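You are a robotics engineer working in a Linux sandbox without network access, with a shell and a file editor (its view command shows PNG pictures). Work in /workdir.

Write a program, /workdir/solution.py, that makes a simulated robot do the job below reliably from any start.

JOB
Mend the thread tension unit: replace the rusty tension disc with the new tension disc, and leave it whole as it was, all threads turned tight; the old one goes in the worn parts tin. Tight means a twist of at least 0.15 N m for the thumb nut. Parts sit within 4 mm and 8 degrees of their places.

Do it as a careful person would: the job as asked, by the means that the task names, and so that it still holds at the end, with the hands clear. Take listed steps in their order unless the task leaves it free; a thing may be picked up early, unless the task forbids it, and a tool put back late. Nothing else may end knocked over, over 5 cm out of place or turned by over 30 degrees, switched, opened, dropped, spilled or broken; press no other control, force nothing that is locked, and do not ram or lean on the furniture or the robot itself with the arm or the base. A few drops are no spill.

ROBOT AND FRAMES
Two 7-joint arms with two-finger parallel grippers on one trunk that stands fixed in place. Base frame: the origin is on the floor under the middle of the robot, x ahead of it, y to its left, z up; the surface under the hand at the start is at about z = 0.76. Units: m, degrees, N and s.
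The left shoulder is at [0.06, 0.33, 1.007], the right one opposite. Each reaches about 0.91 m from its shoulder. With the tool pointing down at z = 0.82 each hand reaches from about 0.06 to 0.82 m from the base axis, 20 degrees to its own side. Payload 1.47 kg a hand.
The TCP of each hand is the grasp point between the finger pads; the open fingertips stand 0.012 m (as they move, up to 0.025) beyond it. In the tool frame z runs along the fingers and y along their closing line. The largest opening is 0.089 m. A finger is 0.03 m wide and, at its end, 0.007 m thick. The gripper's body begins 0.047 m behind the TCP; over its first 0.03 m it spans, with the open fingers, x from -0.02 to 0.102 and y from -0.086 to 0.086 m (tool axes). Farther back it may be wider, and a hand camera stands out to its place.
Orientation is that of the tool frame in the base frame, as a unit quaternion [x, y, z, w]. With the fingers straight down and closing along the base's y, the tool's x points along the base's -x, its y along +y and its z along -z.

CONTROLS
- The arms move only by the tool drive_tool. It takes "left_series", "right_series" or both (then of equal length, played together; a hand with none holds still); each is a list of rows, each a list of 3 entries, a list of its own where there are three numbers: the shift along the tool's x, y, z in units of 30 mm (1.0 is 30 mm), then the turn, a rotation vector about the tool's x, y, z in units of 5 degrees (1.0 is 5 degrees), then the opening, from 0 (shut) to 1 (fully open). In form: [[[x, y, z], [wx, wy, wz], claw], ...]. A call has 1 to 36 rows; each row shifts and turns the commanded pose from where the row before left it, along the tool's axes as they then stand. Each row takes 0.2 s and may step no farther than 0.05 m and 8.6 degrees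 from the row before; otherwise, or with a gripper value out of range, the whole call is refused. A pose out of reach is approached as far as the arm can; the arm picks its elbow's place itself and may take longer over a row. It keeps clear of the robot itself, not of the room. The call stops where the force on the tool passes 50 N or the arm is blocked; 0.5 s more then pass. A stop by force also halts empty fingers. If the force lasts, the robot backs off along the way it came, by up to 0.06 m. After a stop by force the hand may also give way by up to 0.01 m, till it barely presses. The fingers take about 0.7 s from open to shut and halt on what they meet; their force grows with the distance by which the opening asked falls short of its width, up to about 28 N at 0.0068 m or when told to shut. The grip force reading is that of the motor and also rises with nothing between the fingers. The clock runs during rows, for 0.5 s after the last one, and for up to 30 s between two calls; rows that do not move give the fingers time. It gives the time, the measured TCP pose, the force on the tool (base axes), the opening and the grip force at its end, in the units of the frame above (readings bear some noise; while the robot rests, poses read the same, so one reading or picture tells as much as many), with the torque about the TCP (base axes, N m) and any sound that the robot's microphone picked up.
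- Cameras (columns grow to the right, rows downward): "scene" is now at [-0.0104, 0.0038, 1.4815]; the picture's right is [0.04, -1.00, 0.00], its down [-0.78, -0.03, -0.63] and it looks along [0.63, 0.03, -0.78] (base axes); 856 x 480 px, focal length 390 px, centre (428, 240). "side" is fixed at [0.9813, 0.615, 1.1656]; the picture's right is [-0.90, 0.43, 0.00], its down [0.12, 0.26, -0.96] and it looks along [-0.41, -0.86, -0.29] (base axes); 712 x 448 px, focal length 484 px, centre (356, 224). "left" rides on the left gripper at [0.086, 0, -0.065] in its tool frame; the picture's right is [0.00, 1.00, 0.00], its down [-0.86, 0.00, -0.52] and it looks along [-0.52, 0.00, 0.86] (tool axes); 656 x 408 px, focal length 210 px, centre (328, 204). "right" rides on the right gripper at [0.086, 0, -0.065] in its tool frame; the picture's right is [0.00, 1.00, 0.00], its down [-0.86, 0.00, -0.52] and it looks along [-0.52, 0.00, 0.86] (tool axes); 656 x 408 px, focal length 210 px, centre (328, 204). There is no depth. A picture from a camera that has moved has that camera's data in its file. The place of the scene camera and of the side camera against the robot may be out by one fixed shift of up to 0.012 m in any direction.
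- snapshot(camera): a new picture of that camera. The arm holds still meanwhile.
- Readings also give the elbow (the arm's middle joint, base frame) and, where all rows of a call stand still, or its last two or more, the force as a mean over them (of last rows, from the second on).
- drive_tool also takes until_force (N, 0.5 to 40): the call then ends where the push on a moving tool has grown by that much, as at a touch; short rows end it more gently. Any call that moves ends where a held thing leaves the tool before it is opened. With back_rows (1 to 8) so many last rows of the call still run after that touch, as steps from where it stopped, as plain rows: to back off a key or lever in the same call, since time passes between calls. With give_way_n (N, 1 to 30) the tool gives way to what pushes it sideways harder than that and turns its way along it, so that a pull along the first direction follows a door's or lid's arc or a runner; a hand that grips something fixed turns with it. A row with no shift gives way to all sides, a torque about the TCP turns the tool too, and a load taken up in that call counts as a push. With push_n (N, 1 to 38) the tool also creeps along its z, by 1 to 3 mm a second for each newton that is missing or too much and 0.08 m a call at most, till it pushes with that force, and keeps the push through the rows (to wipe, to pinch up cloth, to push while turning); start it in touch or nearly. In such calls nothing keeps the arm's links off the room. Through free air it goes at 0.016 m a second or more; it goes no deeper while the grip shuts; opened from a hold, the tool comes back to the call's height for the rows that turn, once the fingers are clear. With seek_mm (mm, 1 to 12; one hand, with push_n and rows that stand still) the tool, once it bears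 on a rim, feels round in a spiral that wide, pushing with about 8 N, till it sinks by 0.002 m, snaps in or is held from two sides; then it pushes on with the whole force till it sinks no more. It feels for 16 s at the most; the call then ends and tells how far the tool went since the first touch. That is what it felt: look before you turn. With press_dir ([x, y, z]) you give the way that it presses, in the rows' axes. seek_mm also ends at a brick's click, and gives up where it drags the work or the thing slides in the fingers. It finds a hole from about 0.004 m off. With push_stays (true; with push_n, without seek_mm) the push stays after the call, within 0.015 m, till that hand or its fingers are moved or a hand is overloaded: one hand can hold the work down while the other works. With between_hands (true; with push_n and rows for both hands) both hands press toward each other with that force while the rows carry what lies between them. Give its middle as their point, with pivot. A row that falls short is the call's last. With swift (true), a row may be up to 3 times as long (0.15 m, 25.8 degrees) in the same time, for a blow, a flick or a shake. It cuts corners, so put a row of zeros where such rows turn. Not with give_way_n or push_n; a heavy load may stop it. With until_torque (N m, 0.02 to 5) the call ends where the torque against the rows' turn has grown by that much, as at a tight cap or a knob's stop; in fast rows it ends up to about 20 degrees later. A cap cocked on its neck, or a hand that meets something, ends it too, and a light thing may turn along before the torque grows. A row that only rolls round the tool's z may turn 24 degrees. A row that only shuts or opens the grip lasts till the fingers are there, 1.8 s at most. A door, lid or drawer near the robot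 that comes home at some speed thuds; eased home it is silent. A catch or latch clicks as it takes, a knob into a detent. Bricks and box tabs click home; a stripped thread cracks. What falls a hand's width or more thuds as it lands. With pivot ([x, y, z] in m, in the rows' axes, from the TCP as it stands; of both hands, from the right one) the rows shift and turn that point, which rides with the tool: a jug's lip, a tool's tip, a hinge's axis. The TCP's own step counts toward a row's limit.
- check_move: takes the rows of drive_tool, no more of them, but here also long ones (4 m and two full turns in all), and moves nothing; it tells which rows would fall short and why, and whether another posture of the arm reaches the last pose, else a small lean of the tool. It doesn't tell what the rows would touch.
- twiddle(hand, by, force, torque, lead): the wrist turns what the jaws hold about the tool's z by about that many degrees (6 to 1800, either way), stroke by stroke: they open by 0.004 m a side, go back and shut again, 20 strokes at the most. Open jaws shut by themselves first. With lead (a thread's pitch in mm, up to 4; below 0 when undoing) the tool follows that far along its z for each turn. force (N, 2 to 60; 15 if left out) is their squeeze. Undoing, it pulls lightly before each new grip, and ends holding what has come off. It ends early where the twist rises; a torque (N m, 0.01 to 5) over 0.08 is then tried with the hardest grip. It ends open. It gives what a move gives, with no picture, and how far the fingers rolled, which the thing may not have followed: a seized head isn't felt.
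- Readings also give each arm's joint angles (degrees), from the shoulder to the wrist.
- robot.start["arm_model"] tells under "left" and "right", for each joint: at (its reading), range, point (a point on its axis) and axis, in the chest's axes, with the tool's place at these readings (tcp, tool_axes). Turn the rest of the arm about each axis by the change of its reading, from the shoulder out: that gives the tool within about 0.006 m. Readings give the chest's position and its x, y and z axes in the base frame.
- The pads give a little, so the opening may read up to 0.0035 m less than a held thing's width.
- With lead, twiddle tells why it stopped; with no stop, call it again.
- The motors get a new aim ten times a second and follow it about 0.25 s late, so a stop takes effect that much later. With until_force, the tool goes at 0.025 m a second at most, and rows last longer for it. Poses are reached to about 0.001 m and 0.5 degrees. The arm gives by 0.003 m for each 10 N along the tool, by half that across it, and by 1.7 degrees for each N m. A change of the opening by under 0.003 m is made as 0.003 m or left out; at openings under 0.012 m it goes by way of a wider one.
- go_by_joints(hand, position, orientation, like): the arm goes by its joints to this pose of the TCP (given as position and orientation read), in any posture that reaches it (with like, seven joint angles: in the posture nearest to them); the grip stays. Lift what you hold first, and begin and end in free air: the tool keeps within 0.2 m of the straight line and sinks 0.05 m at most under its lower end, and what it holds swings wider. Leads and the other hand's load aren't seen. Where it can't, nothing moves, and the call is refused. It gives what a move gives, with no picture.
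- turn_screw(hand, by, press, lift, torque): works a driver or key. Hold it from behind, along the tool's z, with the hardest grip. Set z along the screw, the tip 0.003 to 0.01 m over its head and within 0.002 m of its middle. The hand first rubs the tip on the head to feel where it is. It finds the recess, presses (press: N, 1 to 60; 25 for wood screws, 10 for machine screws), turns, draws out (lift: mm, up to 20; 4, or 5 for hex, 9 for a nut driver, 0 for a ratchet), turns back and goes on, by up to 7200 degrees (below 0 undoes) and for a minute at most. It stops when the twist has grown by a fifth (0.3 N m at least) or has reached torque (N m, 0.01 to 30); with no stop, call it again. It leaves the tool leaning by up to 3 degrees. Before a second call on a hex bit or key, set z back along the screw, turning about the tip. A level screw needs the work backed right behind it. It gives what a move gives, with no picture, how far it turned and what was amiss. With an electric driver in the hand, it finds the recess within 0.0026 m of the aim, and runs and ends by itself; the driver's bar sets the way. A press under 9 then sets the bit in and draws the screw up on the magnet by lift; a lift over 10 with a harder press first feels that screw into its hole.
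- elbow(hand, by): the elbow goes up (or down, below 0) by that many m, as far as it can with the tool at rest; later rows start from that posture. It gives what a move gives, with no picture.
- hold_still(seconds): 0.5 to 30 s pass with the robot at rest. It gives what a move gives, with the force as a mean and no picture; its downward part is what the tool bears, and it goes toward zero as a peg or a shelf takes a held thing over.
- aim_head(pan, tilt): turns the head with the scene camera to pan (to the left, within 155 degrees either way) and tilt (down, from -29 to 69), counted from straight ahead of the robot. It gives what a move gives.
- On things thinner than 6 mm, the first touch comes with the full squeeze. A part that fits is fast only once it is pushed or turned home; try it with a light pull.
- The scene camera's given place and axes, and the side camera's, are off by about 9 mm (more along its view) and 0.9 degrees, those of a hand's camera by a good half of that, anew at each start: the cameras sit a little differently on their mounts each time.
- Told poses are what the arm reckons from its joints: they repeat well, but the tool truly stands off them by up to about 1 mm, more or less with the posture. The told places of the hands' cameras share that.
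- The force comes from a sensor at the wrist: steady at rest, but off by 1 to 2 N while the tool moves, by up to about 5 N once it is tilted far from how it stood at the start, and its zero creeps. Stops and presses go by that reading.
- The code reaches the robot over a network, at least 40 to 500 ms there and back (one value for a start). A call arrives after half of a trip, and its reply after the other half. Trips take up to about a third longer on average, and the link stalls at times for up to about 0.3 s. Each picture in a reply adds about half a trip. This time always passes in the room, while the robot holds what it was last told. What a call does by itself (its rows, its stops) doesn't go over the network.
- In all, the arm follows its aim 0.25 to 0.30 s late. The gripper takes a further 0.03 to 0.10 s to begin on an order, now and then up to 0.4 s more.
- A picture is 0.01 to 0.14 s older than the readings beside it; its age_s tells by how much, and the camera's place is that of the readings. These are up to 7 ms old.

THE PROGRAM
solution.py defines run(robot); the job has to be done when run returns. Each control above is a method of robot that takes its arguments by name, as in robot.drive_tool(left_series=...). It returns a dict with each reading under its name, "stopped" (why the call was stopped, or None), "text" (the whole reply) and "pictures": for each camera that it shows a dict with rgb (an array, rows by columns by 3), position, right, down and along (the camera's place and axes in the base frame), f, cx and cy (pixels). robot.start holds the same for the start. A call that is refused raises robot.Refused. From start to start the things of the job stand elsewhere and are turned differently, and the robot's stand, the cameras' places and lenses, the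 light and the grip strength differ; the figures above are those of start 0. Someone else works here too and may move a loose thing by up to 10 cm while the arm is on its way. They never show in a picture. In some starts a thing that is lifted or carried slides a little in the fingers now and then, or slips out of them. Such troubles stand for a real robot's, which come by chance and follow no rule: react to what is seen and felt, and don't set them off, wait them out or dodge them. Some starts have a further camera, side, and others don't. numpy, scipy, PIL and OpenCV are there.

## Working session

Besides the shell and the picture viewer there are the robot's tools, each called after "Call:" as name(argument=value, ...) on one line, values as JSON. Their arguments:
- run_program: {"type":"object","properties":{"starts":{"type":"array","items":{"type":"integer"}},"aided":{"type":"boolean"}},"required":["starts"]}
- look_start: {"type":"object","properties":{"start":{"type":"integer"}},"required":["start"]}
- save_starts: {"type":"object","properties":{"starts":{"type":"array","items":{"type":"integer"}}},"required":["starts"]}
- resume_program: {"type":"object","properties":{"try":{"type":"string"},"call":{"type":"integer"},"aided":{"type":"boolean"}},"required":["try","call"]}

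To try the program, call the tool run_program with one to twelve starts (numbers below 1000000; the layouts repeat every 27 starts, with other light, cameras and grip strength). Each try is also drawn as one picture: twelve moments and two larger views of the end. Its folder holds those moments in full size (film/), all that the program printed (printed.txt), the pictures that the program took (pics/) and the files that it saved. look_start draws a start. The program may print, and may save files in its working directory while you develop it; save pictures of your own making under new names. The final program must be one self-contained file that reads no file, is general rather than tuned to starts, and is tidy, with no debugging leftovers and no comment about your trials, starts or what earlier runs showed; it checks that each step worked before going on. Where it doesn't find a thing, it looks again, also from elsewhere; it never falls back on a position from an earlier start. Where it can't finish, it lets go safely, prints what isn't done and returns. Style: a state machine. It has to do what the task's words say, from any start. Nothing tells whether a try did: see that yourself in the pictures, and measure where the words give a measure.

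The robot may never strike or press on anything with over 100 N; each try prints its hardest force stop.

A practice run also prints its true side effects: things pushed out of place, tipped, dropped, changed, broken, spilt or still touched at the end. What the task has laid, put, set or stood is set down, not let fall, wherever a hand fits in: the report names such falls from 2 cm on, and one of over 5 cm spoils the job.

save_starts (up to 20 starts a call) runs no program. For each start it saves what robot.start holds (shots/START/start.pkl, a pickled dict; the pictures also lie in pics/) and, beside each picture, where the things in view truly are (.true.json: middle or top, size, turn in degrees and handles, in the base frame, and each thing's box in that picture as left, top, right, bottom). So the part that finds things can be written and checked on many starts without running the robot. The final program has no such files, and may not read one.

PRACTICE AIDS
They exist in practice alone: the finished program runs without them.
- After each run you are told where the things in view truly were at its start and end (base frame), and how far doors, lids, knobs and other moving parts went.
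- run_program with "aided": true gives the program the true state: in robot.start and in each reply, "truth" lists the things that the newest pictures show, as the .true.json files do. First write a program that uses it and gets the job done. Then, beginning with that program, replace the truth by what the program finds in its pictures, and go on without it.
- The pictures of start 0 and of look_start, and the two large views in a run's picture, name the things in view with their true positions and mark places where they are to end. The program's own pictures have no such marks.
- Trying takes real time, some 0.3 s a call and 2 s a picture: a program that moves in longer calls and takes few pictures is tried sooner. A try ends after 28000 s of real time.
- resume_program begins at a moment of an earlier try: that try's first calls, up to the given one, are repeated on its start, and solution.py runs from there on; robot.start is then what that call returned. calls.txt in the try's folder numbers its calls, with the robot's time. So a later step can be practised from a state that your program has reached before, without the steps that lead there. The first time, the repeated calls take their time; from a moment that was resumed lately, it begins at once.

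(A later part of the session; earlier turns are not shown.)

Call:
run_program(starts=[30,34,35,36,37,38,39,42,44,45], aided=true)

```text
start 30: the program ran to its end; ended at 806 s after 446 calls; force stops 0; side effects: none; picture: runs/023_start30/film.png
truly, at the start (base frame, m): tension block middle [0.627, 0.043, 0.796], turned -92.0 degrees; new tension disc middle [0.715, -0.219, 0.764], turned 14.0 degrees; brass pressure disc middle [0.627, 0.043, 0.803], turned -92.0 degrees; tension spring middle [0.627, 0.043, 0.812], turned -92.0 degrees; thumb nut middle [0.627, 0.043, 0.83], turned -92.0 degrees; rusty tension disc middle [0.627, 0.043, 0.795], turned -92.0 degrees; worn parts tin top [0.792, -0.068, 0.764], turned 39.0 degrees
truly, at the end (base frame, m): tension block middle [0.626, 0.044, 0.796], turned -92.0 degrees; new tension disc middle [0.626, 0.044, 0.795], turned 12.0 degrees; brass pressure disc middle [0.626, 0.044, 0.803], turned -81.0 degrees; tension spring middle [0.624, 0.044, 0.812], turned -82.0 degrees; thumb nut middle [0.626, 0.044, 0.83], turned -42.0 degrees; rusty tension disc middle [0.784, -0.061, 0.768], turned 175.0 degrees; worn parts tin top [0.793, -0.067, 0.764], turned 39.0 degrees; felt offcut middle [0.743, 0.097, 0.765], turned -21.0 degrees; felt offcut middle [0.767, 0.063, 0.765], turned 49.0 degrees; scrap tray middle [0.756, 0.097, 0.775], turned -91.0 degrees; worn parts tin middle [0.793, -0.067, 0.771], turned 39.0 degrees; felt offcut middle [0.771, 0.131, 0.765], turned -91.0 degrees; reverse button middle [0.95, 0.017, 0.978], slid to -0.0 (shut 0.0, open 0.003); speed slider middle [0.945, -0.1, 0.983], slid to 0.0 (shut 0.0, open 0.04); start stop button middle [0.95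, 0.017, 0.942], slid to -0.0 (shut 0.0, open 0.003); bobbin cover middle [0.923, 0.01, 0.829], slid to 0.0 (shut 0.0, open 0.034)
truly, parts that move: stitch length dial turns from -60 (shut) to 60 (open) degrees: -20 at the start, -20 to -20 on the way, -20 at the end; stitch pattern dial turns from -60 (shut) to 60 (open) degrees: -60 at the start, -60 to -60 on the way, -60 at the end; reverse button slides from 0 (shut) to 3 (open) mm: -0 at the start, -0 to -0 on the way, -0 at the end; start stop button slides from 0 (shut) to 3 (open) mm: -0 at the start, -0 to -0 on the way, -0 at the end; bobbin cover slides from 0 (shut) to 34 (open) mm: 0 at the start, 0 to 0 on the way, 0 at the end; speed slider slides from 0 (shut) to 40 (open) mm: 0 at the start, 0 to 0 on the way, 0 at the end; presser foot lever turns from 0 (shut) to 55 (open) degrees: -0 at the start, -0 to -0 on the way, -0 at the end; accessory drawer slides from 0 (shut) to 65 (open) mm: 0 at the start, 0 to 0 on the way, 0 at the end
DISCARD: the rusty disc is not in the fingers
GRASP: something is in the way of the fingers
GRASP: something is in the way of the fingers
GRASP: the rusty disc is not in the fingers
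DISCARD: the rusty disc is not in the fingers
GRASP: the rusty disc is not in the fingers
DISCARD: the rusty disc is not in the fingers
FIT: the new disc is not in the fingers
FIT: the pressure disc is not in the fingers
GRASP: the spring is not in the fingers
The tension unit is mended.

start 34: the program ran to its end; ended at 582 s after 304 calls; force stops 0; side effects: none; picture: runs/023_start34/film.png
truly, at the start (base frame, m): tension block middle [0.542, -0.044, 0.796], turned -103.0 degrees; new tension disc middle [0.491, -0.158, 0.764], turned -112.0 degrees; brass pressure disc middle [0.542, -0.044, 0.803], turned -103.0 degrees; tension spring middle [0.542, -0.044, 0.812], turned -103.0 degrees; thumb nut middle [0.542, -0.044, 0.83], turned -103.0 degrees; rusty tension disc middle [0.542, -0.044, 0.795], turned -103.0 degrees; worn parts tin top [0.472, 0.122, 0.764], turned -102.0 degrees; worn parts tin middle [0.472, 0.122, 0.771], turned -102.0 degrees; stitch length dial middle [0.794, -0.199, 0.978], turned to -20.0 degrees (shut -60.0, open 60.0); felt offcut middle [0.588, 0.14, 0.765], turned -20.0 degrees; scrap tray middle [0.6, 0.14, 0.775], turned -90.0 degrees; speed slider middle [0.795, -0.05, 0.983], slid to 0.0 (shut 0.0, open 0.04); felt offcut middle [0.612, 0.106, 0.765], turned 50.0 degrees; bobbin winder lever middle [0.837, -0.158, 1.043], slid to -0.0 (shut 0.0, open 0.02); stitch pattern dial middle [0.794, -0.199, 0.895], turned to -60.0 degrees (shut -60.0, open 60.0); felt offcut middle [0.615, 0.174, 0.765], turned -90.0 degrees
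truly, at the end (base frame, m): tension block middle [0.542, -0.044, 0.796], turned -104.0 degrees; new tension disc middle [0.542, -0.044, 0.795], turned -140.0 degrees; brass pressure disc middle [0.542, -0.044, 0.803], turned -112.0 degrees; tension spring middle [0.54, -0.044, 0.812], turned -97.0 degrees; thumb nut middle [0.542, -0.044, 0.83], turned -50.0 degrees; rusty tension disc middle [0.473, 0.121, 0.768], turned -51.0 degrees; worn parts tin top [0.472, 0.122, 0.764], turned -102.0 degrees; worn parts tin middle [0.472, 0.122, 0.771], turned -102.0 degrees; speed slider middle [0.795, -0.05, 0.983], slid to 0.0 (shut 0.0, open 0.04); felt offcut middle [0.612, 0.106, 0.765], turned 50.0 degrees; felt offcut middle [0.588, 0.14, 0.765], turned -20.0 degrees; scrap tray middle [0.6, 0.14, 0.775], turned -90.0 degrees; reverse button middle [0.8, 0.067, 0.978], slid to -0.0 (shut 0.0, open 0.003); bobbin winder lever middle [0.837, -0.158, 1.043], slid to -0.0 (shut 0.0, open 0.02); start stop button middle [0.8, 0.067, 0.942], slid to -0.0 (shut 0.0, open 0.003); felt offcut middle [0.615, 0.174, 0.765], turned -90.0 degrees
truly, parts that move: stitch length dial turns from -60 (shut) to 60 (open) degrees: -20 at the start, -20 to -20 on the way, -20 at the end; speed slider slides from 0 (shut) to 40 (open) mm: 0 at the start, 0 to 0 on the way, 0 at the end; bobbin winder lever slides from 0 (shut) to 20 (open) mm: -0 at the start, -0 to -0 on the way, -0 at the end; stitch pattern dial turns from -60 (shut) to 60 (open) degrees: -60 at the start, -60 to -60 on the way, -60 at the end; bobbin winder shaft turns from 0 (shut) to 360 (open) degrees: 0 at the start, 0 to 0 on the way, 0 at the end; power switch slides from 0 (shut) to 22 (open) mm: 0 at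 the start, 0 to 0 on the way, 0 at the end; handwheel turns from 0 (shut) to 360 (open) degrees: -0 at the start, -0 to -0 on the way, -0 at the end; reverse button slides from 0 (shut) to 3 (open) mm: -0 at the start, -0 to -0 on the way, -0 at the end
PUT_ASIDE: the thumb nut is not in the fingers
TAKE_OFF: the spring is not in the fingers
TAKE_OFF: the spring is not in the fingers
GRASP: the new disc is not in the fingers
FIT: the new disc is not in the fingers
GRASP: the thumb nut is not in the fingers
GRASP: the thumb nut is not in the fingers
The tension unit is mended.

start 35: the program ran to its end; ended at 548 s after 242 calls; force stops 0; side effects: none; picture: runs/023_start35/film.png
truly, at the start (base frame, m): tension block middle [0.582, -0.112, 0.796], turned -100.0 degrees; new tension disc middle [0.692, 0.076, 0.764], turned -31.0 degrees; brass pressure disc middle [0.582, -0.112, 0.803], turned -100.0 degrees; tension spring middle [0.582, -0.112, 0.812], turned -100.0 degrees; thumb nut middle [0.582, -0.112, 0.83], turned -100.0 degrees; rusty tension disc middle [0.582, -0.112, 0.795], turned -100.0 degrees; worn parts tin top [0.579, 0.215, 0.764], turned -91.0 degrees; worn parts tin middle [0.579, 0.215, 0.771], turned -91.0 degrees; felt offcut middle [0.688, 0.19, 0.765], turned -20.0 degrees
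truly, at the end (base frame, m): tension block middle [0.573, -0.113, 0.796], turned -104.0 degrees; new tension disc middle [0.573, -0.113, 0.795], turned -71.0 degrees; brass pressure disc middle [0.573, -0.113, 0.803], turned -123.0 degrees; tension spring middle [0.572, -0.113, 0.812], turned -108.0 degrees; thumb nut middle [0.573, -0.113, 0.83], turned 175.0 degrees; rusty tension disc middle [0.582, 0.215, 0.768], turned -99.0 degrees; worn parts tin top [0.579, 0.215, 0.764], turned -91.0 degrees; worn parts tin middle [0.579, 0.215, 0.771], turned -91.0 degrees; felt offcut middle [0.712, 0.156, 0.765], turned 50.0 degrees; felt offcut middle [0.688, 0.19, 0.765], turned -20.0 degrees; scrap tray middle [0.7, 0.19, 0.775], turned -90.0 degrees; felt offcut middle [0.715, 0.224, 0.765], turned -90.0 degrees; stitch length dial middle [0.894, -0.149, 0.978], turned to -20.0 degrees (shut -60.0, open 60.0); power switch middle [0.855, -0.139, 0.796], slid to 0.0 (shut 0.0, open 0.022); stitch pattern dial middle [0.894, -0.149, 0.895], turned to -60.0 degrees (shut -60.0, open 60.0); start stop button middle [0.9, 0.117, 0.942], slid to -0.0 (shut 0.0, open 0.003)
truly, parts that move: reverse button slides from 0 (shut) to 3 (open) mm: -0 at the start, -0 to -0 on the way, -0 at the end; start stop button slides from 0 (shut) to 3 (open) mm: -0 at the start, -0 to -0 on the way, -0 at the end; stitch length dial turns from -60 (shut) to 60 (open) degrees: -20 at the start, -20 to -20 on the way, -20 at the end; speed slider slides from 0 (shut) to 40 (open) mm: 0 at the start, 0 to 0 on the way, 0 at the end; power switch slides from 0 (shut) to 22 (open) mm: 0 at the start, 0 to 0 on the way, 0 at the end; stitch pattern dial turns from -60 (shut) to 60 (open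) degrees: -60 at the start, -60 to -60 on the way, -60 at the end; accessory drawer slides from 0 (shut) to 65 (open) mm: 0 at the start, 0 to 0 on the way, 0 at the end; bobbin cover slides from 0 (shut) to 34 (open) mm: 0 at the start, 0 to 0 on the way, 0 at the end
TAKE_OFF: the pressure disc is not in the fingers
GRASP: the pressure disc is not in the fingers
GRASP: the pressure disc is not in the fingers
The tension unit is mended.

start 36: the program ran to its end; ended at 553 s after 300 calls; force stops 0; side effects: none; picture: runs/023_start36/film.png
truly, at the start (base frame, m): tension block middle [0.468, 0.09, 0.796], turned -135.0 degrees; new tension disc middle [0.589, 0.104, 0.764], turned -87.0 degrees; brass pressure disc middle [0.468, 0.09, 0.803], turned -135.0 degrees; tension spring middle [0.468, 0.09, 0.812], turned -135.0 degrees; thumb nut middle [0.468, 0.09, 0.83], turned -135.0 degrees; rusty tension disc middle [0.468, 0.09, 0.795], turned -135.0 degrees; worn parts tin top [0.467, 0.24, 0.764], turned -124.0 degrees; stitch length dial middle [0.794, -0.099, 0.978], turned to -20.0 degrees (shut -60.0, open 60.0); worn parts tin middle [0.467, 0.24, 0.771], turned -124.0 degrees; stitch pattern dial middle [0.794, -0.099, 0.895], turned to -60.0 degrees (shut -60.0, open 60.0); power switch middle [0.755, -0.089, 0.796], slid to 0.0 (shut 0.0, open 0.022); speed slider middle [0.795, 0.05, 0.983], slid to 0.0 (shut 0.0, open 0.04); bobbin winder lever middle [0.837, -0.058, 1.043], slid to -0.0 (shut 0.0, open 0.02); bobbin winder shaft middle [0.845, -0.11, 1.039], turned to 0.0 degrees (shut 0.0, open 360.0); felt offcut middle [0.588, 0.24, 0.765], turned -20.0 degrees; felt patch middle [0.72, -0.265, 0.761],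 turned -85.0 degrees
truly, at the end (base frame, m): tension block middle [0.466, 0.09, 0.796], turned -135.0 degrees; new tension disc middle [0.467, 0.09, 0.795], turned -103.0 degrees; brass pressure disc middle [0.467, 0.089, 0.803], turned -138.0 degrees; tension spring middle [0.467, 0.088, 0.812], turned -54.0 degrees; thumb nut middle [0.466, 0.09, 0.83], turned 85.0 degrees; rusty tension disc middle [0.468, 0.239, 0.768], turned -29.0 degrees; worn parts tin top [0.467, 0.24, 0.764], turned -124.0 degrees; worn parts tin middle [0.467, 0.24, 0.771], turned -124.0 degrees; felt offcut middle [0.588, 0.24, 0.765], turned -20.0 degrees; scrap tray middle [0.6, 0.24, 0.775], turned -90.0 degrees; felt offcut middle [0.612, 0.206, 0.765], turned 50.0 degrees; felt offcut middle [0.615, 0.274, 0.765], turned -90.0 degrees; reverse button middle [0.8, 0.167, 0.978], slid to -0.0 (shut 0.0, open 0.003); start stop button middle [0.8, 0.167, 0.942], slid to -0.0 (shut 0.0, open 0.003); speed slider middle [0.795, 0.05, 0.983], slid to 0.0 (shut 0.0, open 0.04); bobbin cover middle [0.773, 0.16, 0.829], slid to 0.0 (shut 0.0, open 0.034)
truly, parts that move: stitch length dial turns from -60 (shut) to 60 (open) degrees: -20 at the start, -20 to -20 on the way, -20 at the end; stitch pattern dial turns from -60 (shut) to 60 (open) degrees: -60 at the start, -60 to -60 on the way, -60 at the end; power switch slides from 0 (shut) to 22 (open) mm: 0 at the start, 0 to 0 on the way, 0 at the end; speed slider slides from 0 (shut) to 40 (open) mm: 0 at the start, 0 to 0 on the way, 0 at the end; bobbin winder lever slides from 0 (shut) to 20 (open) mm: -0 at the start, -0 to -0 on the way, -0 at the end; bobbin winder shaft turns from 0 (shut) to 360 (open) degrees: 0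 at the start, 0 to 0 on the way, 0 at the end; handwheel turns from 0 (shut) to 360 (open) degrees: -0 at the start, -0 to -0 on the way, -0 at the end; reverse button slides from 0 (shut) to 3 (open) mm: -0 at the start, -0 to -0 on the way, -0 at the end
PUT_ASIDE: the thumb nut is not in the fingers
GRASP: the thumb nut is not in the fingers
PUT_ASIDE: the spring is not in the fingers
PUT_ASIDE: the spring is not in the fingers
FIT: the spring is not in the fingers
The tension unit is mended.

start 37: the program ran to its end; ended at 1464 s after 821 calls; force stops 0; side effects: none; picture: runs/023_start37/film.png
truly, at the start (base frame, m): tension block middle [0.6, -0.192, 0.796], turned -75.0 degrees; new tension disc middle [0.705, -0.141, 0.764], turned -129.0 degrees; brass pressure disc middle [0.6, -0.192, 0.803], turned -75.0 degrees; tension spring middle [0.6, -0.192, 0.812], turned -75.0 degrees; thumb nut middle [0.6, -0.192, 0.83], turned -75.0 degrees; rusty tension disc middle [0.6, -0.192, 0.795], turned -75.0 degrees; worn parts tin top [0.56, -0.012, 0.764], turned -111.0 degrees; worn parts tin middle [0.56, -0.012, 0.771], turned -111.0 degrees; felt offcut middle [0.688, 0.04, 0.765], turned -20.0 degrees; scrap tray middle [0.7, 0.04, 0.775], turned -90.0 degrees
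truly, at the end (base frame, m): tension block middle [0.6, -0.192, 0.796], turned -74.0 degrees; new tension disc middle [0.705, -0.141, 0.764], turned -129.0 degrees; brass pressure disc middle [0.651, -0.371, 0.764], turned -73.0 degrees; tension spring middle [0.675, -0.299, 0.77], turned -105.0 degrees; thumb nut middle [0.601, -0.315, 0.767], turned -29.0 degrees; rusty tension disc middle [0.589, -0.156, 0.784], turned -86.0 degrees; worn parts tin top [0.56, -0.012, 0.764], turned -111.0 degrees; worn parts tin middle [0.56, -0.012, 0.771], turned -111.0 degrees; felt offcut middle [0.712, 0.006, 0.765], turned 50.0 degrees; felt offcut middle [0.688, 0.04, 0.765], turned -20.0 degrees; scrap tray middle [0.7, 0.04, 0.775], turned -90.0 degrees; speed slider middle [0.895, -0.15, 0.983], slid to 0.0 (shut 0.0, open 0.04); felt offcut middle [0.715, 0.074, 0.765], turned -90.0 degrees; stitch length dial middle [0.894, -0.299, 0.978], turned to -20.0 degrees (shut -60.0, open 60.0); power switch middle [0.855, -0.289, 0.796], slid to 0.0 (shut 0.0, open 0.022); stitch pattern dial middle [0.894, -0.299, 0.895], turned to -60.0 degrees (shut -60.0, open 60.0)
truly, parts that move: stitch length dial turns from -60 (shut) to 60 (open) degrees: -20 at the start, -20 to -20 on the way, -20 at the end; stitch pattern dial turns from -60 (shut) to 60 (open) degrees: -60 at the start, -60 to -60 on the way, -60 at the end; bobbin winder lever slides from 0 (shut) to 20 (open) mm: -0 at the start, -0 to -0 on the way, -0 at the end; bobbin winder shaft turns from 0 (shut) to 360 (open) degrees: 0 at the start, 0 to 0 on the way, 0 at the end; speed slider slides from 0 (shut) to 40 (open) mm: 0 at the start, 0 to 0 on the way, 0 at the end; power switch slides from 0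 (shut) to 22 (open) mm: 0 at the start, 0 to 0 on the way, 0 at the end; handwheel turns from 0 (shut) to 360 (open) degrees: -0 at the start, -0 to -0 on the way, -0 at the end; accessory drawer slides from 0 (shut) to 65 (open) mm: 0 at the start, 0 to 0 on the way, 0 at the end
DISCARD: the rusty disc is not in the fingers
GRASP: something is in the way of the fingers
GRASP: something is in the way of the fingers
GRASP: something is in the way of the fingers
GRASP: something is in the way of the fingers
GRASP: something is in the way of the fingers
GRASP: something is in the way of the fingers
GRASP: something is in the way of the fingers
GRASP: something is in the way of the fingers
GRASP: something is in the way of the fingers
GRASP: something is in the way of the fingers
GRASP: something is in the way of the fingers
GRASP: something is in the way of the fingers
GRASP: something is in the way of the fingers
GRASP: something is in the way of the fingers
GRASP: something is in the way of the fingers
GRASP: something is in the way of the fingers
GRASP: something is in the way of the fingers
GRASP: something is in the way of the fingers
GRASP: something is in the way of the fingers
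GRASP: something is in the way of the fingers
GRASP: something is in the way of the fingers
GRASP: something is in the way of the fingers
GRASP: something is in the way of the fingers
GRASP: something is in the way of the fingers
GRASP: something is in the way of the fingers
GRASP: something is in the way of the fingers
GRASP: something is in the way of the fingers
GRASP: something is in the way of the fingers
Stopped: too many steps have failed. Not done: put the rusty disc in the tin, fit the new disc, fit the pressure disc, fit the spring, fit the thumb nut, tighten the thumb nut.

start 38: the program ran to its end; ended at 596 s after 350 calls; force stops 0; side effects: none; picture: runs/023_start38/film.png
truly, at the start (base frame, m): tension block middle [0.727, -0.141, 0.796], turned -96.0 degrees; new tension disc middle [0.742, -0.301, 0.764], turned -13.0 degrees; brass pressure disc middle [0.727, -0.141, 0.803], turned -96.0 degrees; tension spring middle [0.727, -0.141, 0.812], turned -96.0 degrees; thumb nut middle [0.727, -0.141, 0.83], turned -96.0 degrees; rusty tension disc middle [0.727, -0.141, 0.795], turned -96.0 degrees; worn parts tin top [0.612, 0.04, 0.764], turned -69.0 degrees; worn parts tin middle [0.612, 0.04, 0.771], turned -69.0 degrees
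truly, at the end (base frame, m): tension block middle [0.727, -0.14, 0.796], turned -96.0 degrees; new tension disc middle [0.727, -0.14, 0.795], turned -68.0 degrees; brass pressure disc middle [0.727, -0.14, 0.803], turned -86.0 degrees; tension spring middle [0.728, -0.139, 0.812], turned -104.0 degrees; thumb nut middle [0.704, -0.125, 0.793], turned 61.0 degrees; rusty tension disc middle [0.609, 0.063, 0.768], turned 159.0 degrees; worn parts tin top [0.612, 0.04, 0.764], turned -69.0 degrees; stitch length dial middle [0.944, -0.299, 0.978], turned to -20.0 degrees (shut -60.0, open 60.0); stitch pattern dial middle [0.944, -0.299, 0.895], turned to -60.0 degrees (shut -60.0, open 60.0); power switch middle [0.905, -0.289, 0.796], slid to 0.0 (shut 0.0, open 0.022); speed slider middle [0.945, -0.15, 0.983], slid to 0.0 (shut 0.0, open 0.04); bobbin winder lever middle [0.987, -0.258, 1.043], slid to -0.0 (shut 0.0, open 0.02); bobbin winder shaft middle [0.995, -0.31, 1.039], turned to 0.0 degrees (shut 0.0, open 360.0); felt patch middle [0.87, -0.465, 0.761], turned -85.0 degrees; handwheel middle [1.005, -0.37, 0.975], turned to -0.0 degrees (shut 0.0, open 360.0); lint roller middle [0.919, -0.554, 0.785], turned 1.0 degrees
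truly, parts that move: stitch length dial turns from -60 (shut) to 60 (open) degrees: -20 at the start, -20 to -20 on the way, -20 at the end; stitch pattern dial turns from -60 (shut) to 60 (open) degrees: -60 at the start, -60 to -60 on the way, -60 at the end; bobbin winder lever slides from 0 (shut) to 20 (open) mm: -0 at the start, -0 to -0 on the way, -0 at the end; speed slider slides from 0 (shut) to 40 (open) mm: 0 at the start, 0 to 0 on the way, 0 at the end; bobbin winder shaft turns from 0 (shut) to 360 (open) degrees: 0 at the start, 0 to 0 on the way, 0 at the end; reverse button slides from 0 (shut) to 3 (open) mm: -0 at the start, -0 to -0 on the way, -0 at the end; start stop button slides from 0 (shut) to 3 (open) mm: -0 at the start, -0 to -0 on the way, -0 at the end; bobbin cover slides from 0 (shut) to 34 (open) mm: 0 at the start, 0 to 0 on the way, 0 at the end
PUT_ASIDE: the thumb nut is not in the fingers
PUT_ASIDE: the spring is not in the fingers
DISCARD: the rusty disc is not in the fingers
FIT: the new disc is not in the fingers
GRASP: the spring is not in the fingers
FIT: the spring is not in the fingers
GRASP: the thumb nut is not in the fingers
FIT: the thumb nut is not in the fingers
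FIT: the thumb nut is not in the fingers
Stopped: the thumb nut is nowhere to be seen. Not done: fit the thumb nut, tighten the thumb nut.

start 39: the program ran to its end; ended at 272 s after 143 calls; force stops 0; side effects: none; picture: runs/023_start39/film.png
truly, at the start (base frame, m): tension block middle [0.609, 0.054, 0.796], turned -119.0 degrees; new tension disc middle [0.528, -0.076, 0.764], turned 121.0 degrees; brass pressure disc middle [0.609, 0.054, 0.803], turned -119.0 degrees; tension spring middle [0.609, 0.054, 0.812], turned -119.0 degrees; thumb nut middle [0.609, 0.054, 0.83], turned -119.0 degrees; rusty tension disc middle [0.609, 0.054, 0.795], turned -119.0 degrees; worn parts tin top [0.467, 0.13, 0.764], turned -75.0 degrees; worn parts tin middle [0.467, 0.13, 0.771], turned -75.0 degrees; felt offcut middle [0.588, 0.24, 0.765], turned -20.0 degrees; scrap tray middle [0.6, 0.24, 0.775], turned -90.0 degrees; felt offcut middle [0.612, 0.206, 0.765], turned 50.0 degrees; felt offcut middle [0.615, 0.274, 0.765], turned -90.0 degrees; stitch length dial middle [0.794, -0.099, 0.978], turned to -20.0 degrees (shut -60.0, open 60.0); reverse button middle [0.8, 0.167, 0.978], slid to -0.0 (shut 0.0, open 0.003); start stop button middle [0.8, 0.167, 0.942], slid to -0.0 (shut 0.0, open 0.003); stitch pattern dial middle [0.794, -0.099, 0.895], turned to -60.0 degrees (shut -60.0, open 60.0)
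truly, at the end (base frame, m): tension block middle [0.609, 0.054, 0.796], turned -119.0 degrees; new tension disc middle [0.528, -0.076, 0.764], turned 121.0 degrees; brass pressure disc middle [0.609, 0.054, 0.803], turned -121.0 degrees; tension spring middle [0.609, 0.023, 0.79], turned 178.0 degrees; thumb nut middle [0.494, 0.007, 0.767], turned -76.0 degrees; rusty tension disc middle [0.609, 0.054, 0.795], turned -121.0 degrees; worn parts tin top [0.467, 0.13, 0.764], turned -75.0 degrees; worn parts tin middle [0.467, 0.13, 0.771], turned -75.0 degrees; speed slider middle [0.795, 0.05, 0.983], slid to 0.0 (shut 0.0, open 0.04); stitch length dial middle [0.794, -0.099, 0.978], turned to -20.0 degrees (shut -60.0, open 60.0); felt offcut middle [0.612, 0.206, 0.765], turned 50.0 degrees; stitch pattern dial middle [0.794, -0.099, 0.895], turned to -60.0 degrees (shut -60.0, open 60.0); felt offcut middle [0.588, 0.24, 0.765], turned -20.0 degrees; power switch middle [0.755, -0.089, 0.796], slid to 0.0 (shut 0.0, open 0.022); scrap tray middle [0.6, 0.24, 0.775], turned -90.0 degrees; bobbin winder lever middle [0.837, -0.058, 1.043], slid to -0.0 (shut 0.0, open 0.02)
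truly, parts that move: stitch length dial turns from -60 (shut) to 60 (open) degrees: -20 at the start, -20 to -20 on the way, -20 at the end; reverse button slides from 0 (shut) to 3 (open) mm: -0 at the start, -0 to -0 on the way, -0 at the end; start stop button slides from 0 (shut) to 3 (open) mm: -0 at the start, -0 to -0 on the way, -0 at the end; stitch pattern dial turns from -60 (shut) to 60 (open) degrees: -60 at the start, -60 to -60 on the way, -60 at the end; power switch slides from 0 (shut) to 22 (open) mm: 0 at the start, 0 to 0 on the way, 0 at the end; bobbin winder shaft turns from 0 (shut) to 360 (open) degrees: 0 at the start, 0 to 0 on the way, 0 at the end; bobbin winder lever slides from 0 (shut) to 20 (open) mm: -0 at the start, -0 to -0 on the way, -0 at the end; handwheel turns from 0 (shut) to 360 (open) degrees: -0 at the start, -0 to -0 on the way, -0 at the end
TAKE_OFF: the hand is held back
PUT_ASIDE: the spring is not in the fingers
Stopped: the spring is nowhere to be seen. Not done: put the rusty disc in the tin, fit the new disc, fit the pressure disc, fit the spring, fit the thumb nut, tighten the thumb nut.

start 42: the program ran to its end; ended at 470 s after 283 calls; force stops 0; side effects: none; picture: runs/023_start42/film.png
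truly, at the start (base frame, m): tension block middle [0.52, 0.035, 0.796], turned -61.0 degrees; new tension disc middle [0.529, -0.153, 0.764], turned 140.0 degrees; brass pressure disc middle [0.52, 0.035, 0.803], turned -61.0 degrees; tension spring middle [0.52, 0.035, 0.812], turned -61.0 degrees; thumb nut middle [0.52, 0.035, 0.83], turned -61.0 degrees; rusty tension disc middle [0.52, 0.035, 0.795], turned -61.0 degrees; worn parts tin top [0.545, 0.174, 0.764], turned -96.0 degrees; worn parts tin middle [0.545, 0.174, 0.771], turned -96.0 degrees; felt offcut middle [0.638, 0.19, 0.765], turned -20.0 degrees; scrap tray middle [0.65, 0.19, 0.775], turned -90.0 degrees; felt offcut middle [0.662, 0.156, 0.765], turned 50.0 degrees; felt offcut middle [0.665, 0.224, 0.765], turned -90.0 degrees; stitch length dial middle [0.844, -0.149, 0.978], turned to -20.0 degrees (shut -60.0, open 60.0); reverse button middle [0.85, 0.117, 0.978], slid to -0.0 (shut 0.0, open 0.003); stitch pattern dial middle [0.844, -0.149, 0.895], turned to -60.0 degrees (shut -60.0, open 60.0); start stop button middle [0.85, 0.117, 0.942], slid to -0.0 (shut 0.0, open 0.003)
truly, at the end (base frame, m): tension block middle [0.52, 0.036, 0.796], turned -61.0 degrees; new tension disc middle [0.52, 0.036, 0.795], turned 165.0 degrees; brass pressure disc middle [0.52, 0.036, 0.803], turned 80.0 degrees; tension spring middle [0.52, 0.035, 0.812], turned -83.0 degrees; thumb nut middle [0.546, 0.015, 0.793], turned 35.0 degrees; rusty tension disc middle [0.544, 0.174, 0.768], turned -75.0 degrees; worn parts tin top [0.545, 0.174, 0.764], turned -96.0 degrees; worn parts tin middle [0.545, 0.174, 0.771], turned -96.0 degrees; felt offcut middle [0.662, 0.156, 0.765], turned 50.0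 degrees; speed slider middle [0.845, 0.0, 0.983], slid to 0.0 (shut 0.0, open 0.04); felt offcut middle [0.638, 0.19, 0.765], turned -20.0 degrees; scrap tray middle [0.65, 0.19, 0.775], turned -90.0 degrees; stitch length dial middle [0.844, -0.149, 0.978], turned to -20.0 degrees (shut -60.0, open 60.0); stitch pattern dial middle [0.844, -0.149, 0.895], turned to -60.0 degrees (shut -60.0, open 60.0); reverse button middle [0.85, 0.117, 0.978], slid to -0.0 (shut 0.0, open 0.003); felt offcut middle [0.665, 0.224, 0.765], turned -90.0 degrees
truly, parts that move: stitch length dial turns from -60 (shut) to 60 (open) degrees: -20 at the start, -20 to -20 on the way, -20 at the end; reverse button slides from 0 (shut) to 3 (open) mm: -0 at the start, -0 to -0 on the way, -0 at the end; stitch pattern dial turns from -60 (shut) to 60 (open) degrees: -60 at the start, -60 to -60 on the way, -60 at the end; start stop button slides from 0 (shut) to 3 (open) mm: -0 at the start, -0 to -0 on the way, -0 at the end; speed slider slides from 0 (shut) to 40 (open) mm: 0 at the start, 0 to 0 on the way, 0 at the end; power switch slides from 0 (shut) to 22 (open) mm: 0 at the start, 0 to 0 on the way, 0 at the end; bobbin cover slides from 0 (shut) to 34 (open) mm: 0 at the start, 0 to 0 on the way, 0 at the end; needle bar slides from 0 (shut) to 28 (open) mm: 0.1 at the start, 0.1 to 0.1 on the way, 0.1 at the end
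GRASP: the new disc is not in the fingers
GRASP: the new disc is not in the fingers
FIT: the pressure disc is not in the fingers
FIT: the thumb nut is not in the fingers
Stopped: the thumb nut is nowhere to be seen. Not done: fit the thumb nut, tighten the thumb nut.

start 44: the program ran to its end; ended at 515 s after 286 calls; force stops 0; side effects: none; picture: runs/023_start44/film.png
truly, at the start (base frame, m): tension block middle [0.654, -0.149, 0.796], turned -92.0 degrees; new tension disc middle [0.519, 0.065, 0.764], turned -138.0 degrees; brass pressure disc middle [0.654, -0.149, 0.803], turned -92.0 degrees; tension spring middle [0.654, -0.149, 0.812], turned -92.0 degrees; thumb nut middle [0.654, -0.149, 0.83], turned -92.0 degrees; rusty tension disc middle [0.654, -0.149, 0.795], turned -92.0 degrees; worn parts tin top [0.635, -0.003, 0.764], turned -140.0 degrees; worn parts tin middle [0.635, -0.003, 0.771], turned -140.0 degrees
truly, at the end (base frame, m): tension block middle [0.652, -0.148, 0.796], turned -92.0 degrees; new tension disc middle [0.652, -0.149, 0.795], turned 56.0 degrees; brass pressure disc middle [0.652, -0.148, 0.803], turned -69.0 degrees; tension spring middle [0.651, -0.148, 0.812], turned -83.0 degrees; thumb nut middle [0.652, -0.148, 0.83], turned -24.0 degrees; rusty tension disc middle [0.635, -0.003, 0.768], turned -108.0 degrees; worn parts tin top [0.635, -0.003, 0.764], turned -140.0 degrees; worn parts tin middle [0.635, -0.003, 0.771], turned -140.0 degrees; stitch length dial middle [0.894, -0.199, 0.978], turned to -20.0 degrees (shut -60.0, open 60.0); stitch pattern dial middle [0.894, -0.199, 0.895], turned to -60.0 degrees (shut -60.0, open 60.0); speed slider middle [0.895,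 -0.05, 0.983], slid to 0.0 (shut 0.0, open 0.04); power switch middle [0.855, -0.189, 0.796], slid to 0.0 (shut 0.0, open 0.022); felt offcut middle [0.712, 0.106, 0.765], turned 50.0 degrees; felt patch middle [0.82, -0.365, 0.761], turned -85.0 degrees; felt offcut middle [0.688, 0.14, 0.765], turned -20.0 degrees; accessory drawer middle [0.892, -0.06, 0.788], slid to 0.0 (shut 0.0, open 0.065)
truly, parts that move: stitch length dial turns from -60 (shut) to 60 (open) degrees: -20 at the start, -20 to -20 on the way, -20 at the end; stitch pattern dial turns from -60 (shut) to 60 (open) degrees: -60 at the start, -60 to -60 on the way, -60 at the end; handwheel turns from 0 (shut) to 360 (open) degrees: -0 at the start, -0 to -0 on the way, -0 at the end; power switch slides from 0 (shut) to 22 (open) mm: 0 at the start, 0 to 0 on the way, 0 at the end; speed slider slides from 0 (shut) to 40 (open) mm: 0 at the start, 0 to 0 on the way, 0 at the end; accessory drawer slides from 0 (shut) to 65 (open) mm: 0 at the start, 0 to 0 on the way, 0 at the end; bobbin cover slides from 0 (shut) to 34 (open) mm: 0 at the start, 0 to 0 on the way, 0 at the end; lint roller drum turns from 0 (shut) to 360 (open) degrees: 0 at the start, 0 to 0 on the way, 0 at the end
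PUT_ASIDE: the thumb nut is not in the fingers
PUT_ASIDE: the pressure disc is not in the fingers
GRASP: the new disc is not in the fingers
FIT: the new disc is not in the fingers
The tension unit is mended.

start 45: the program ran to its end; ended at 901 s after 444 calls; force stops 0; side effects: none; picture: runs/023_start45/film.png
truly, at the start (base frame, m): tension block middle [0.681, 0.069, 0.796], turned -51.0 degrees; new tension disc middle [0.65, -0.057, 0.764], turned -133.0 degrees; brass pressure disc middle [0.681, 0.069, 0.803], turned -51.0 degrees; tension spring middle [0.681, 0.069, 0.812], turned -51.0 degrees; thumb nut middle [0.681, 0.069, 0.83], turned -51.0 degrees; rusty tension disc middle [0.681, 0.069, 0.795], turned -51.0 degrees; worn parts tin top [0.56, 0.116, 0.764], turned -80.0 degrees; worn parts tin middle [0.56, 0.116, 0.771], turned -80.0 degrees
truly, at the end (base frame, m): tension block middle [0.681, 0.067, 0.796], turned -51.0 degrees; new tension disc middle [0.682, 0.066, 0.795], turned -103.0 degrees; brass pressure disc middle [0.681, 0.066, 0.803], turned -170.0 degrees; tension spring middle [0.682, 0.065, 0.812], turned -81.0 degrees; thumb nut middle [0.681, 0.067, 0.83], turned -50.0 degrees; rusty tension disc middle [0.562, 0.115, 0.768], turned -67.0 degrees; worn parts tin top [0.56, 0.116, 0.764], turned -80.0 degrees; worn parts tin middle [0.56, 0.116, 0.771], turned -80.0 degrees; felt offcut middle [0.712, 0.206, 0.765], turned 50.0 degrees; scrap tray middle [0.7, 0.24, 0.775], turned -90.0 degrees; felt offcut middle [0.715, 0.274, 0.765], turned -90.0 degrees; speed slider middle [0.895, 0.05, 0.983], slid to 0.0 (shut 0.0, open 0.04); reverse button middle [0.9, 0.167, 0.978], slid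 to -0.0 (shut 0.0, open 0.003); start stop button middle [0.9, 0.167, 0.942], slid to -0.0 (shut 0.0, open 0.003); bobbin cover middle [0.873, 0.16, 0.829], slid to 0.0 (shut 0.0, open 0.034); presser foot lever middle [0.92, 0.112, 0.909], turned to -0.0 degrees (shut 0.0, open 55.0)
truly, parts that move: reverse button slides from 0 (shut) to 3 (open) mm: -0 at the start, -0 to -0 on the way, -0 at the end; start stop button slides from 0 (shut) to 3 (open) mm: -0 at the start, -0 to -0 on the way, -0 at the end; bobbin cover slides from 0 (shut) to 34 (open) mm: 0 at the start, 0 to 0 on the way, 0 at the end; speed slider slides from 0 (shut) to 40 (open) mm: 0 at the start, 0 to 0 on the way, 0 at the end; accessory drawer slides from 0 (shut) to 65 (open) mm: 0 at the start, 0 to 0 on the way, 0 at the end; presser foot lever turns from 0 (shut) to 55 (open) degrees: -0 at the start, -0 to -0 on the way, -0 at the end; power switch slides from 0 (shut) to 22 (open) mm: 0 at the start, 0 to 0 on the way, 0 at the end; stitch pattern dial turns from -60 (shut) to 60 (open) degrees: -60 at the start, -60 to -60 on the way, -60 at the end
PUT_ASIDE: the thumb nut is not in the fingers
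PUT_ASIDE: the spring is not in the fingers
TAKE_OFF: the rusty disc is not in the fingers
FIT: the pressure disc is not in the fingers
SCREW_DOWN: the thumb nut is not between the fingers
FIT: the thumb nut is not in the fingers
FIT: the thumb nut does not go over the stud
FIT: the thumb nut does not go over the stud
FIT: the thumb nut is not in the fingers
FIT: the thumb nut is not in the fingers
The tension unit is mended.
```

```bash
cd /workdir; ls; wc -l src/*; cat build.sh; cat src/head.py
```

```text
__pycache__
build.sh
colstat.py
crop.py
drops.py
ds.py
e1.py
e2.py
e3.py
e4.py
e5.py
e6.py
ed.py
ev.py
lg.sh
lib0.py
mounts.pkl
pics
runs
shots
slides.py
solution.py
src
start0
summ.py
t1.py
t_box.py
t_box2.py
t_box3.py
t_cal.py
t_cal2.py
t_chk.py
t_dim.py
t_err.py
t_find.py
t_held.py
t_joint.py
t_loc.py
t_loc2.py
t_ly.py
t_map.py
t_nut.py
t_plan.py
t_pose.py
t_scene.py
t_scene2.py
t_scene3.py
t_shed.py
t_tin.py
t_tin2.py
t_tin3.py
trip.py
vz.py
   153 src/aided.py
   358 src/aided_build.py
   210 src/arm.py
    48 src/dev.py
    22 src/drop_test.py
    93 src/head.py
   730 src/job.py
    11 src/probe_test.py
    31 src/toss_test.py
   399 src/vision.py
    14 src/x_tip.py
  2069 total
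#!/bin/bash
# dev build: ./build.sh dev [extra files]; final: ./build.sh
cd /workdir
if [ "$1" = dev ]; then shift; cat src/head.py src/vision.py src/arm.py src/job.py "$@" src/dev.py > solution.py
else cat src/head.py src/vision.py src/arm.py src/job.py | grep -v '^ *log(' > solution.py; fi
python3 -c "compile(open('solution.py').read(),'s','exec')"; python3 -m pyflakes solution.py 2>/dev/null; wc -l solution.py
"""Mends the thread tension unit: swaps the rusty disc for the new one and screws the unit tight.

The head camera gives a rough map of the table. The working hand's camera, calibrated on the unit
itself, measures each thing just before it is handled. Every step is checked by sight or by touch.
"""
from contextlib import suppress
from dataclasses import dataclass
from enum import Enum, auto
from itertools import product

import cv2
import numpy as np
from scipy import ndimage
from scipy.optimize import least_squares
from scipy.spatial.transform import Rotation

UP = np.array([0.0, 0.0, 1.0])


@dataclass(frozen=True)
class Part:
    """A round part. rim is the span of its widest section above its underside, seat the height of
    its underside in the unit, clearance that of the fingertips above its underside in a grip,
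    squeeze the opening asked of the fingers to hold it, hub its diameter below the rim, and ring
    the radius and height of a dark ring that tells its top from its underside."""
    name: str
    colour: str
    diameter: float
    height: float
    rim: tuple
    seat: float
    clearance: float
    squeeze: float = 0.0
    hub: float = 0.0
    ring: tuple = ()


@dataclass(frozen=True)
class Box:
    """A rectangular thing; rim is the span of its side walls above the table, floor the height at
    which something rests on or in it."""
    name: str
    colour: str
    length: float
    width: float
    rim: tuple
    floor: float

    @property
    def hollow(self):
        return self.floor < self.rim[0]


@dataclass
class Grip:
    """A pose of the hand: the place of the TCP, its yaw and its pitch."""
    point: np.ndarray
    yaw: float
    pitch: float


OLD = Part('rusty disc', 'rust', 0.0393, 0.008, (0.001, 0.0085), 0.031, 0.0015)
NEW = Part('new disc', 'steel', 0.0393, 0.008, (0.001, 0.0085), 0.031, 0.002)
CUP = Part('pressure disc', 'brass', 0.0305, 0.008, (0.003, 0.0097), 0.039, 0.0025, ring=(0.0132, 0.0065))
SPRING = Part('spring', 'coil', 0.0133, 0.021, (0.001, 0.022), 0.042, 0.008, 0.009)
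NUT = Part('thumb nut', 'black', 0.0245, 0.015, (0.0057, 0.0153), 0.063, 0.0025, hub=0.017, ring=(0.001, 0.015))
BLOCK = Box('tension block', 'blue', 0.095, 0.071, (0.004, 0.0196), 0.02)
TIN = Box('worn parts tin', 'red', 0.094, 0.073, (0.007, 0.0215), 0.004)
MENDED = [NEW, CUP, SPRING, NUT]

TABLE = 0.76
STUD_TOP = 0.072
THREAD_PITCH = 0.001
THREAD_LENGTH = 0.006
TWIST = 0.3
CARRY = 0.113
BERTH = 0.13
PROBE_OPENING = 0.011
STROKE = 320
EASY_WRIST = -110
LEANS = (0, 8, -8, 16, -16, 24, -24, 32, -32)
LOWEST_PITCH = -65
FINGER_GAP = 0.014
MOST_STEPS = 120

OPEN = 0.0887
COMPLIANCE = np.array([0.00015, 0.00015, 0.0003])

# Hue as the log ratios red/green and green/blue against the table: their middles and spreads.
HUES = {'blue': (-0.14, -0.11, 0.06, 0.06), 'red': (0.8, 0.07, 0.8, 0.12),
        'rust': (0.49, 0.38, 0.13, 0.13), 'brass': (0.19, 0.88, 0.17, 0.48),
        'steel': (0.01, 0.04, 0.08, 0.1), 'coil': (0.01, 0.03, 0.1, 0.12),
        'black': (0.01, 0.02, 0.1, 0.12), 'table': (0.0, 0.0, 0.08, 0.08)}
```

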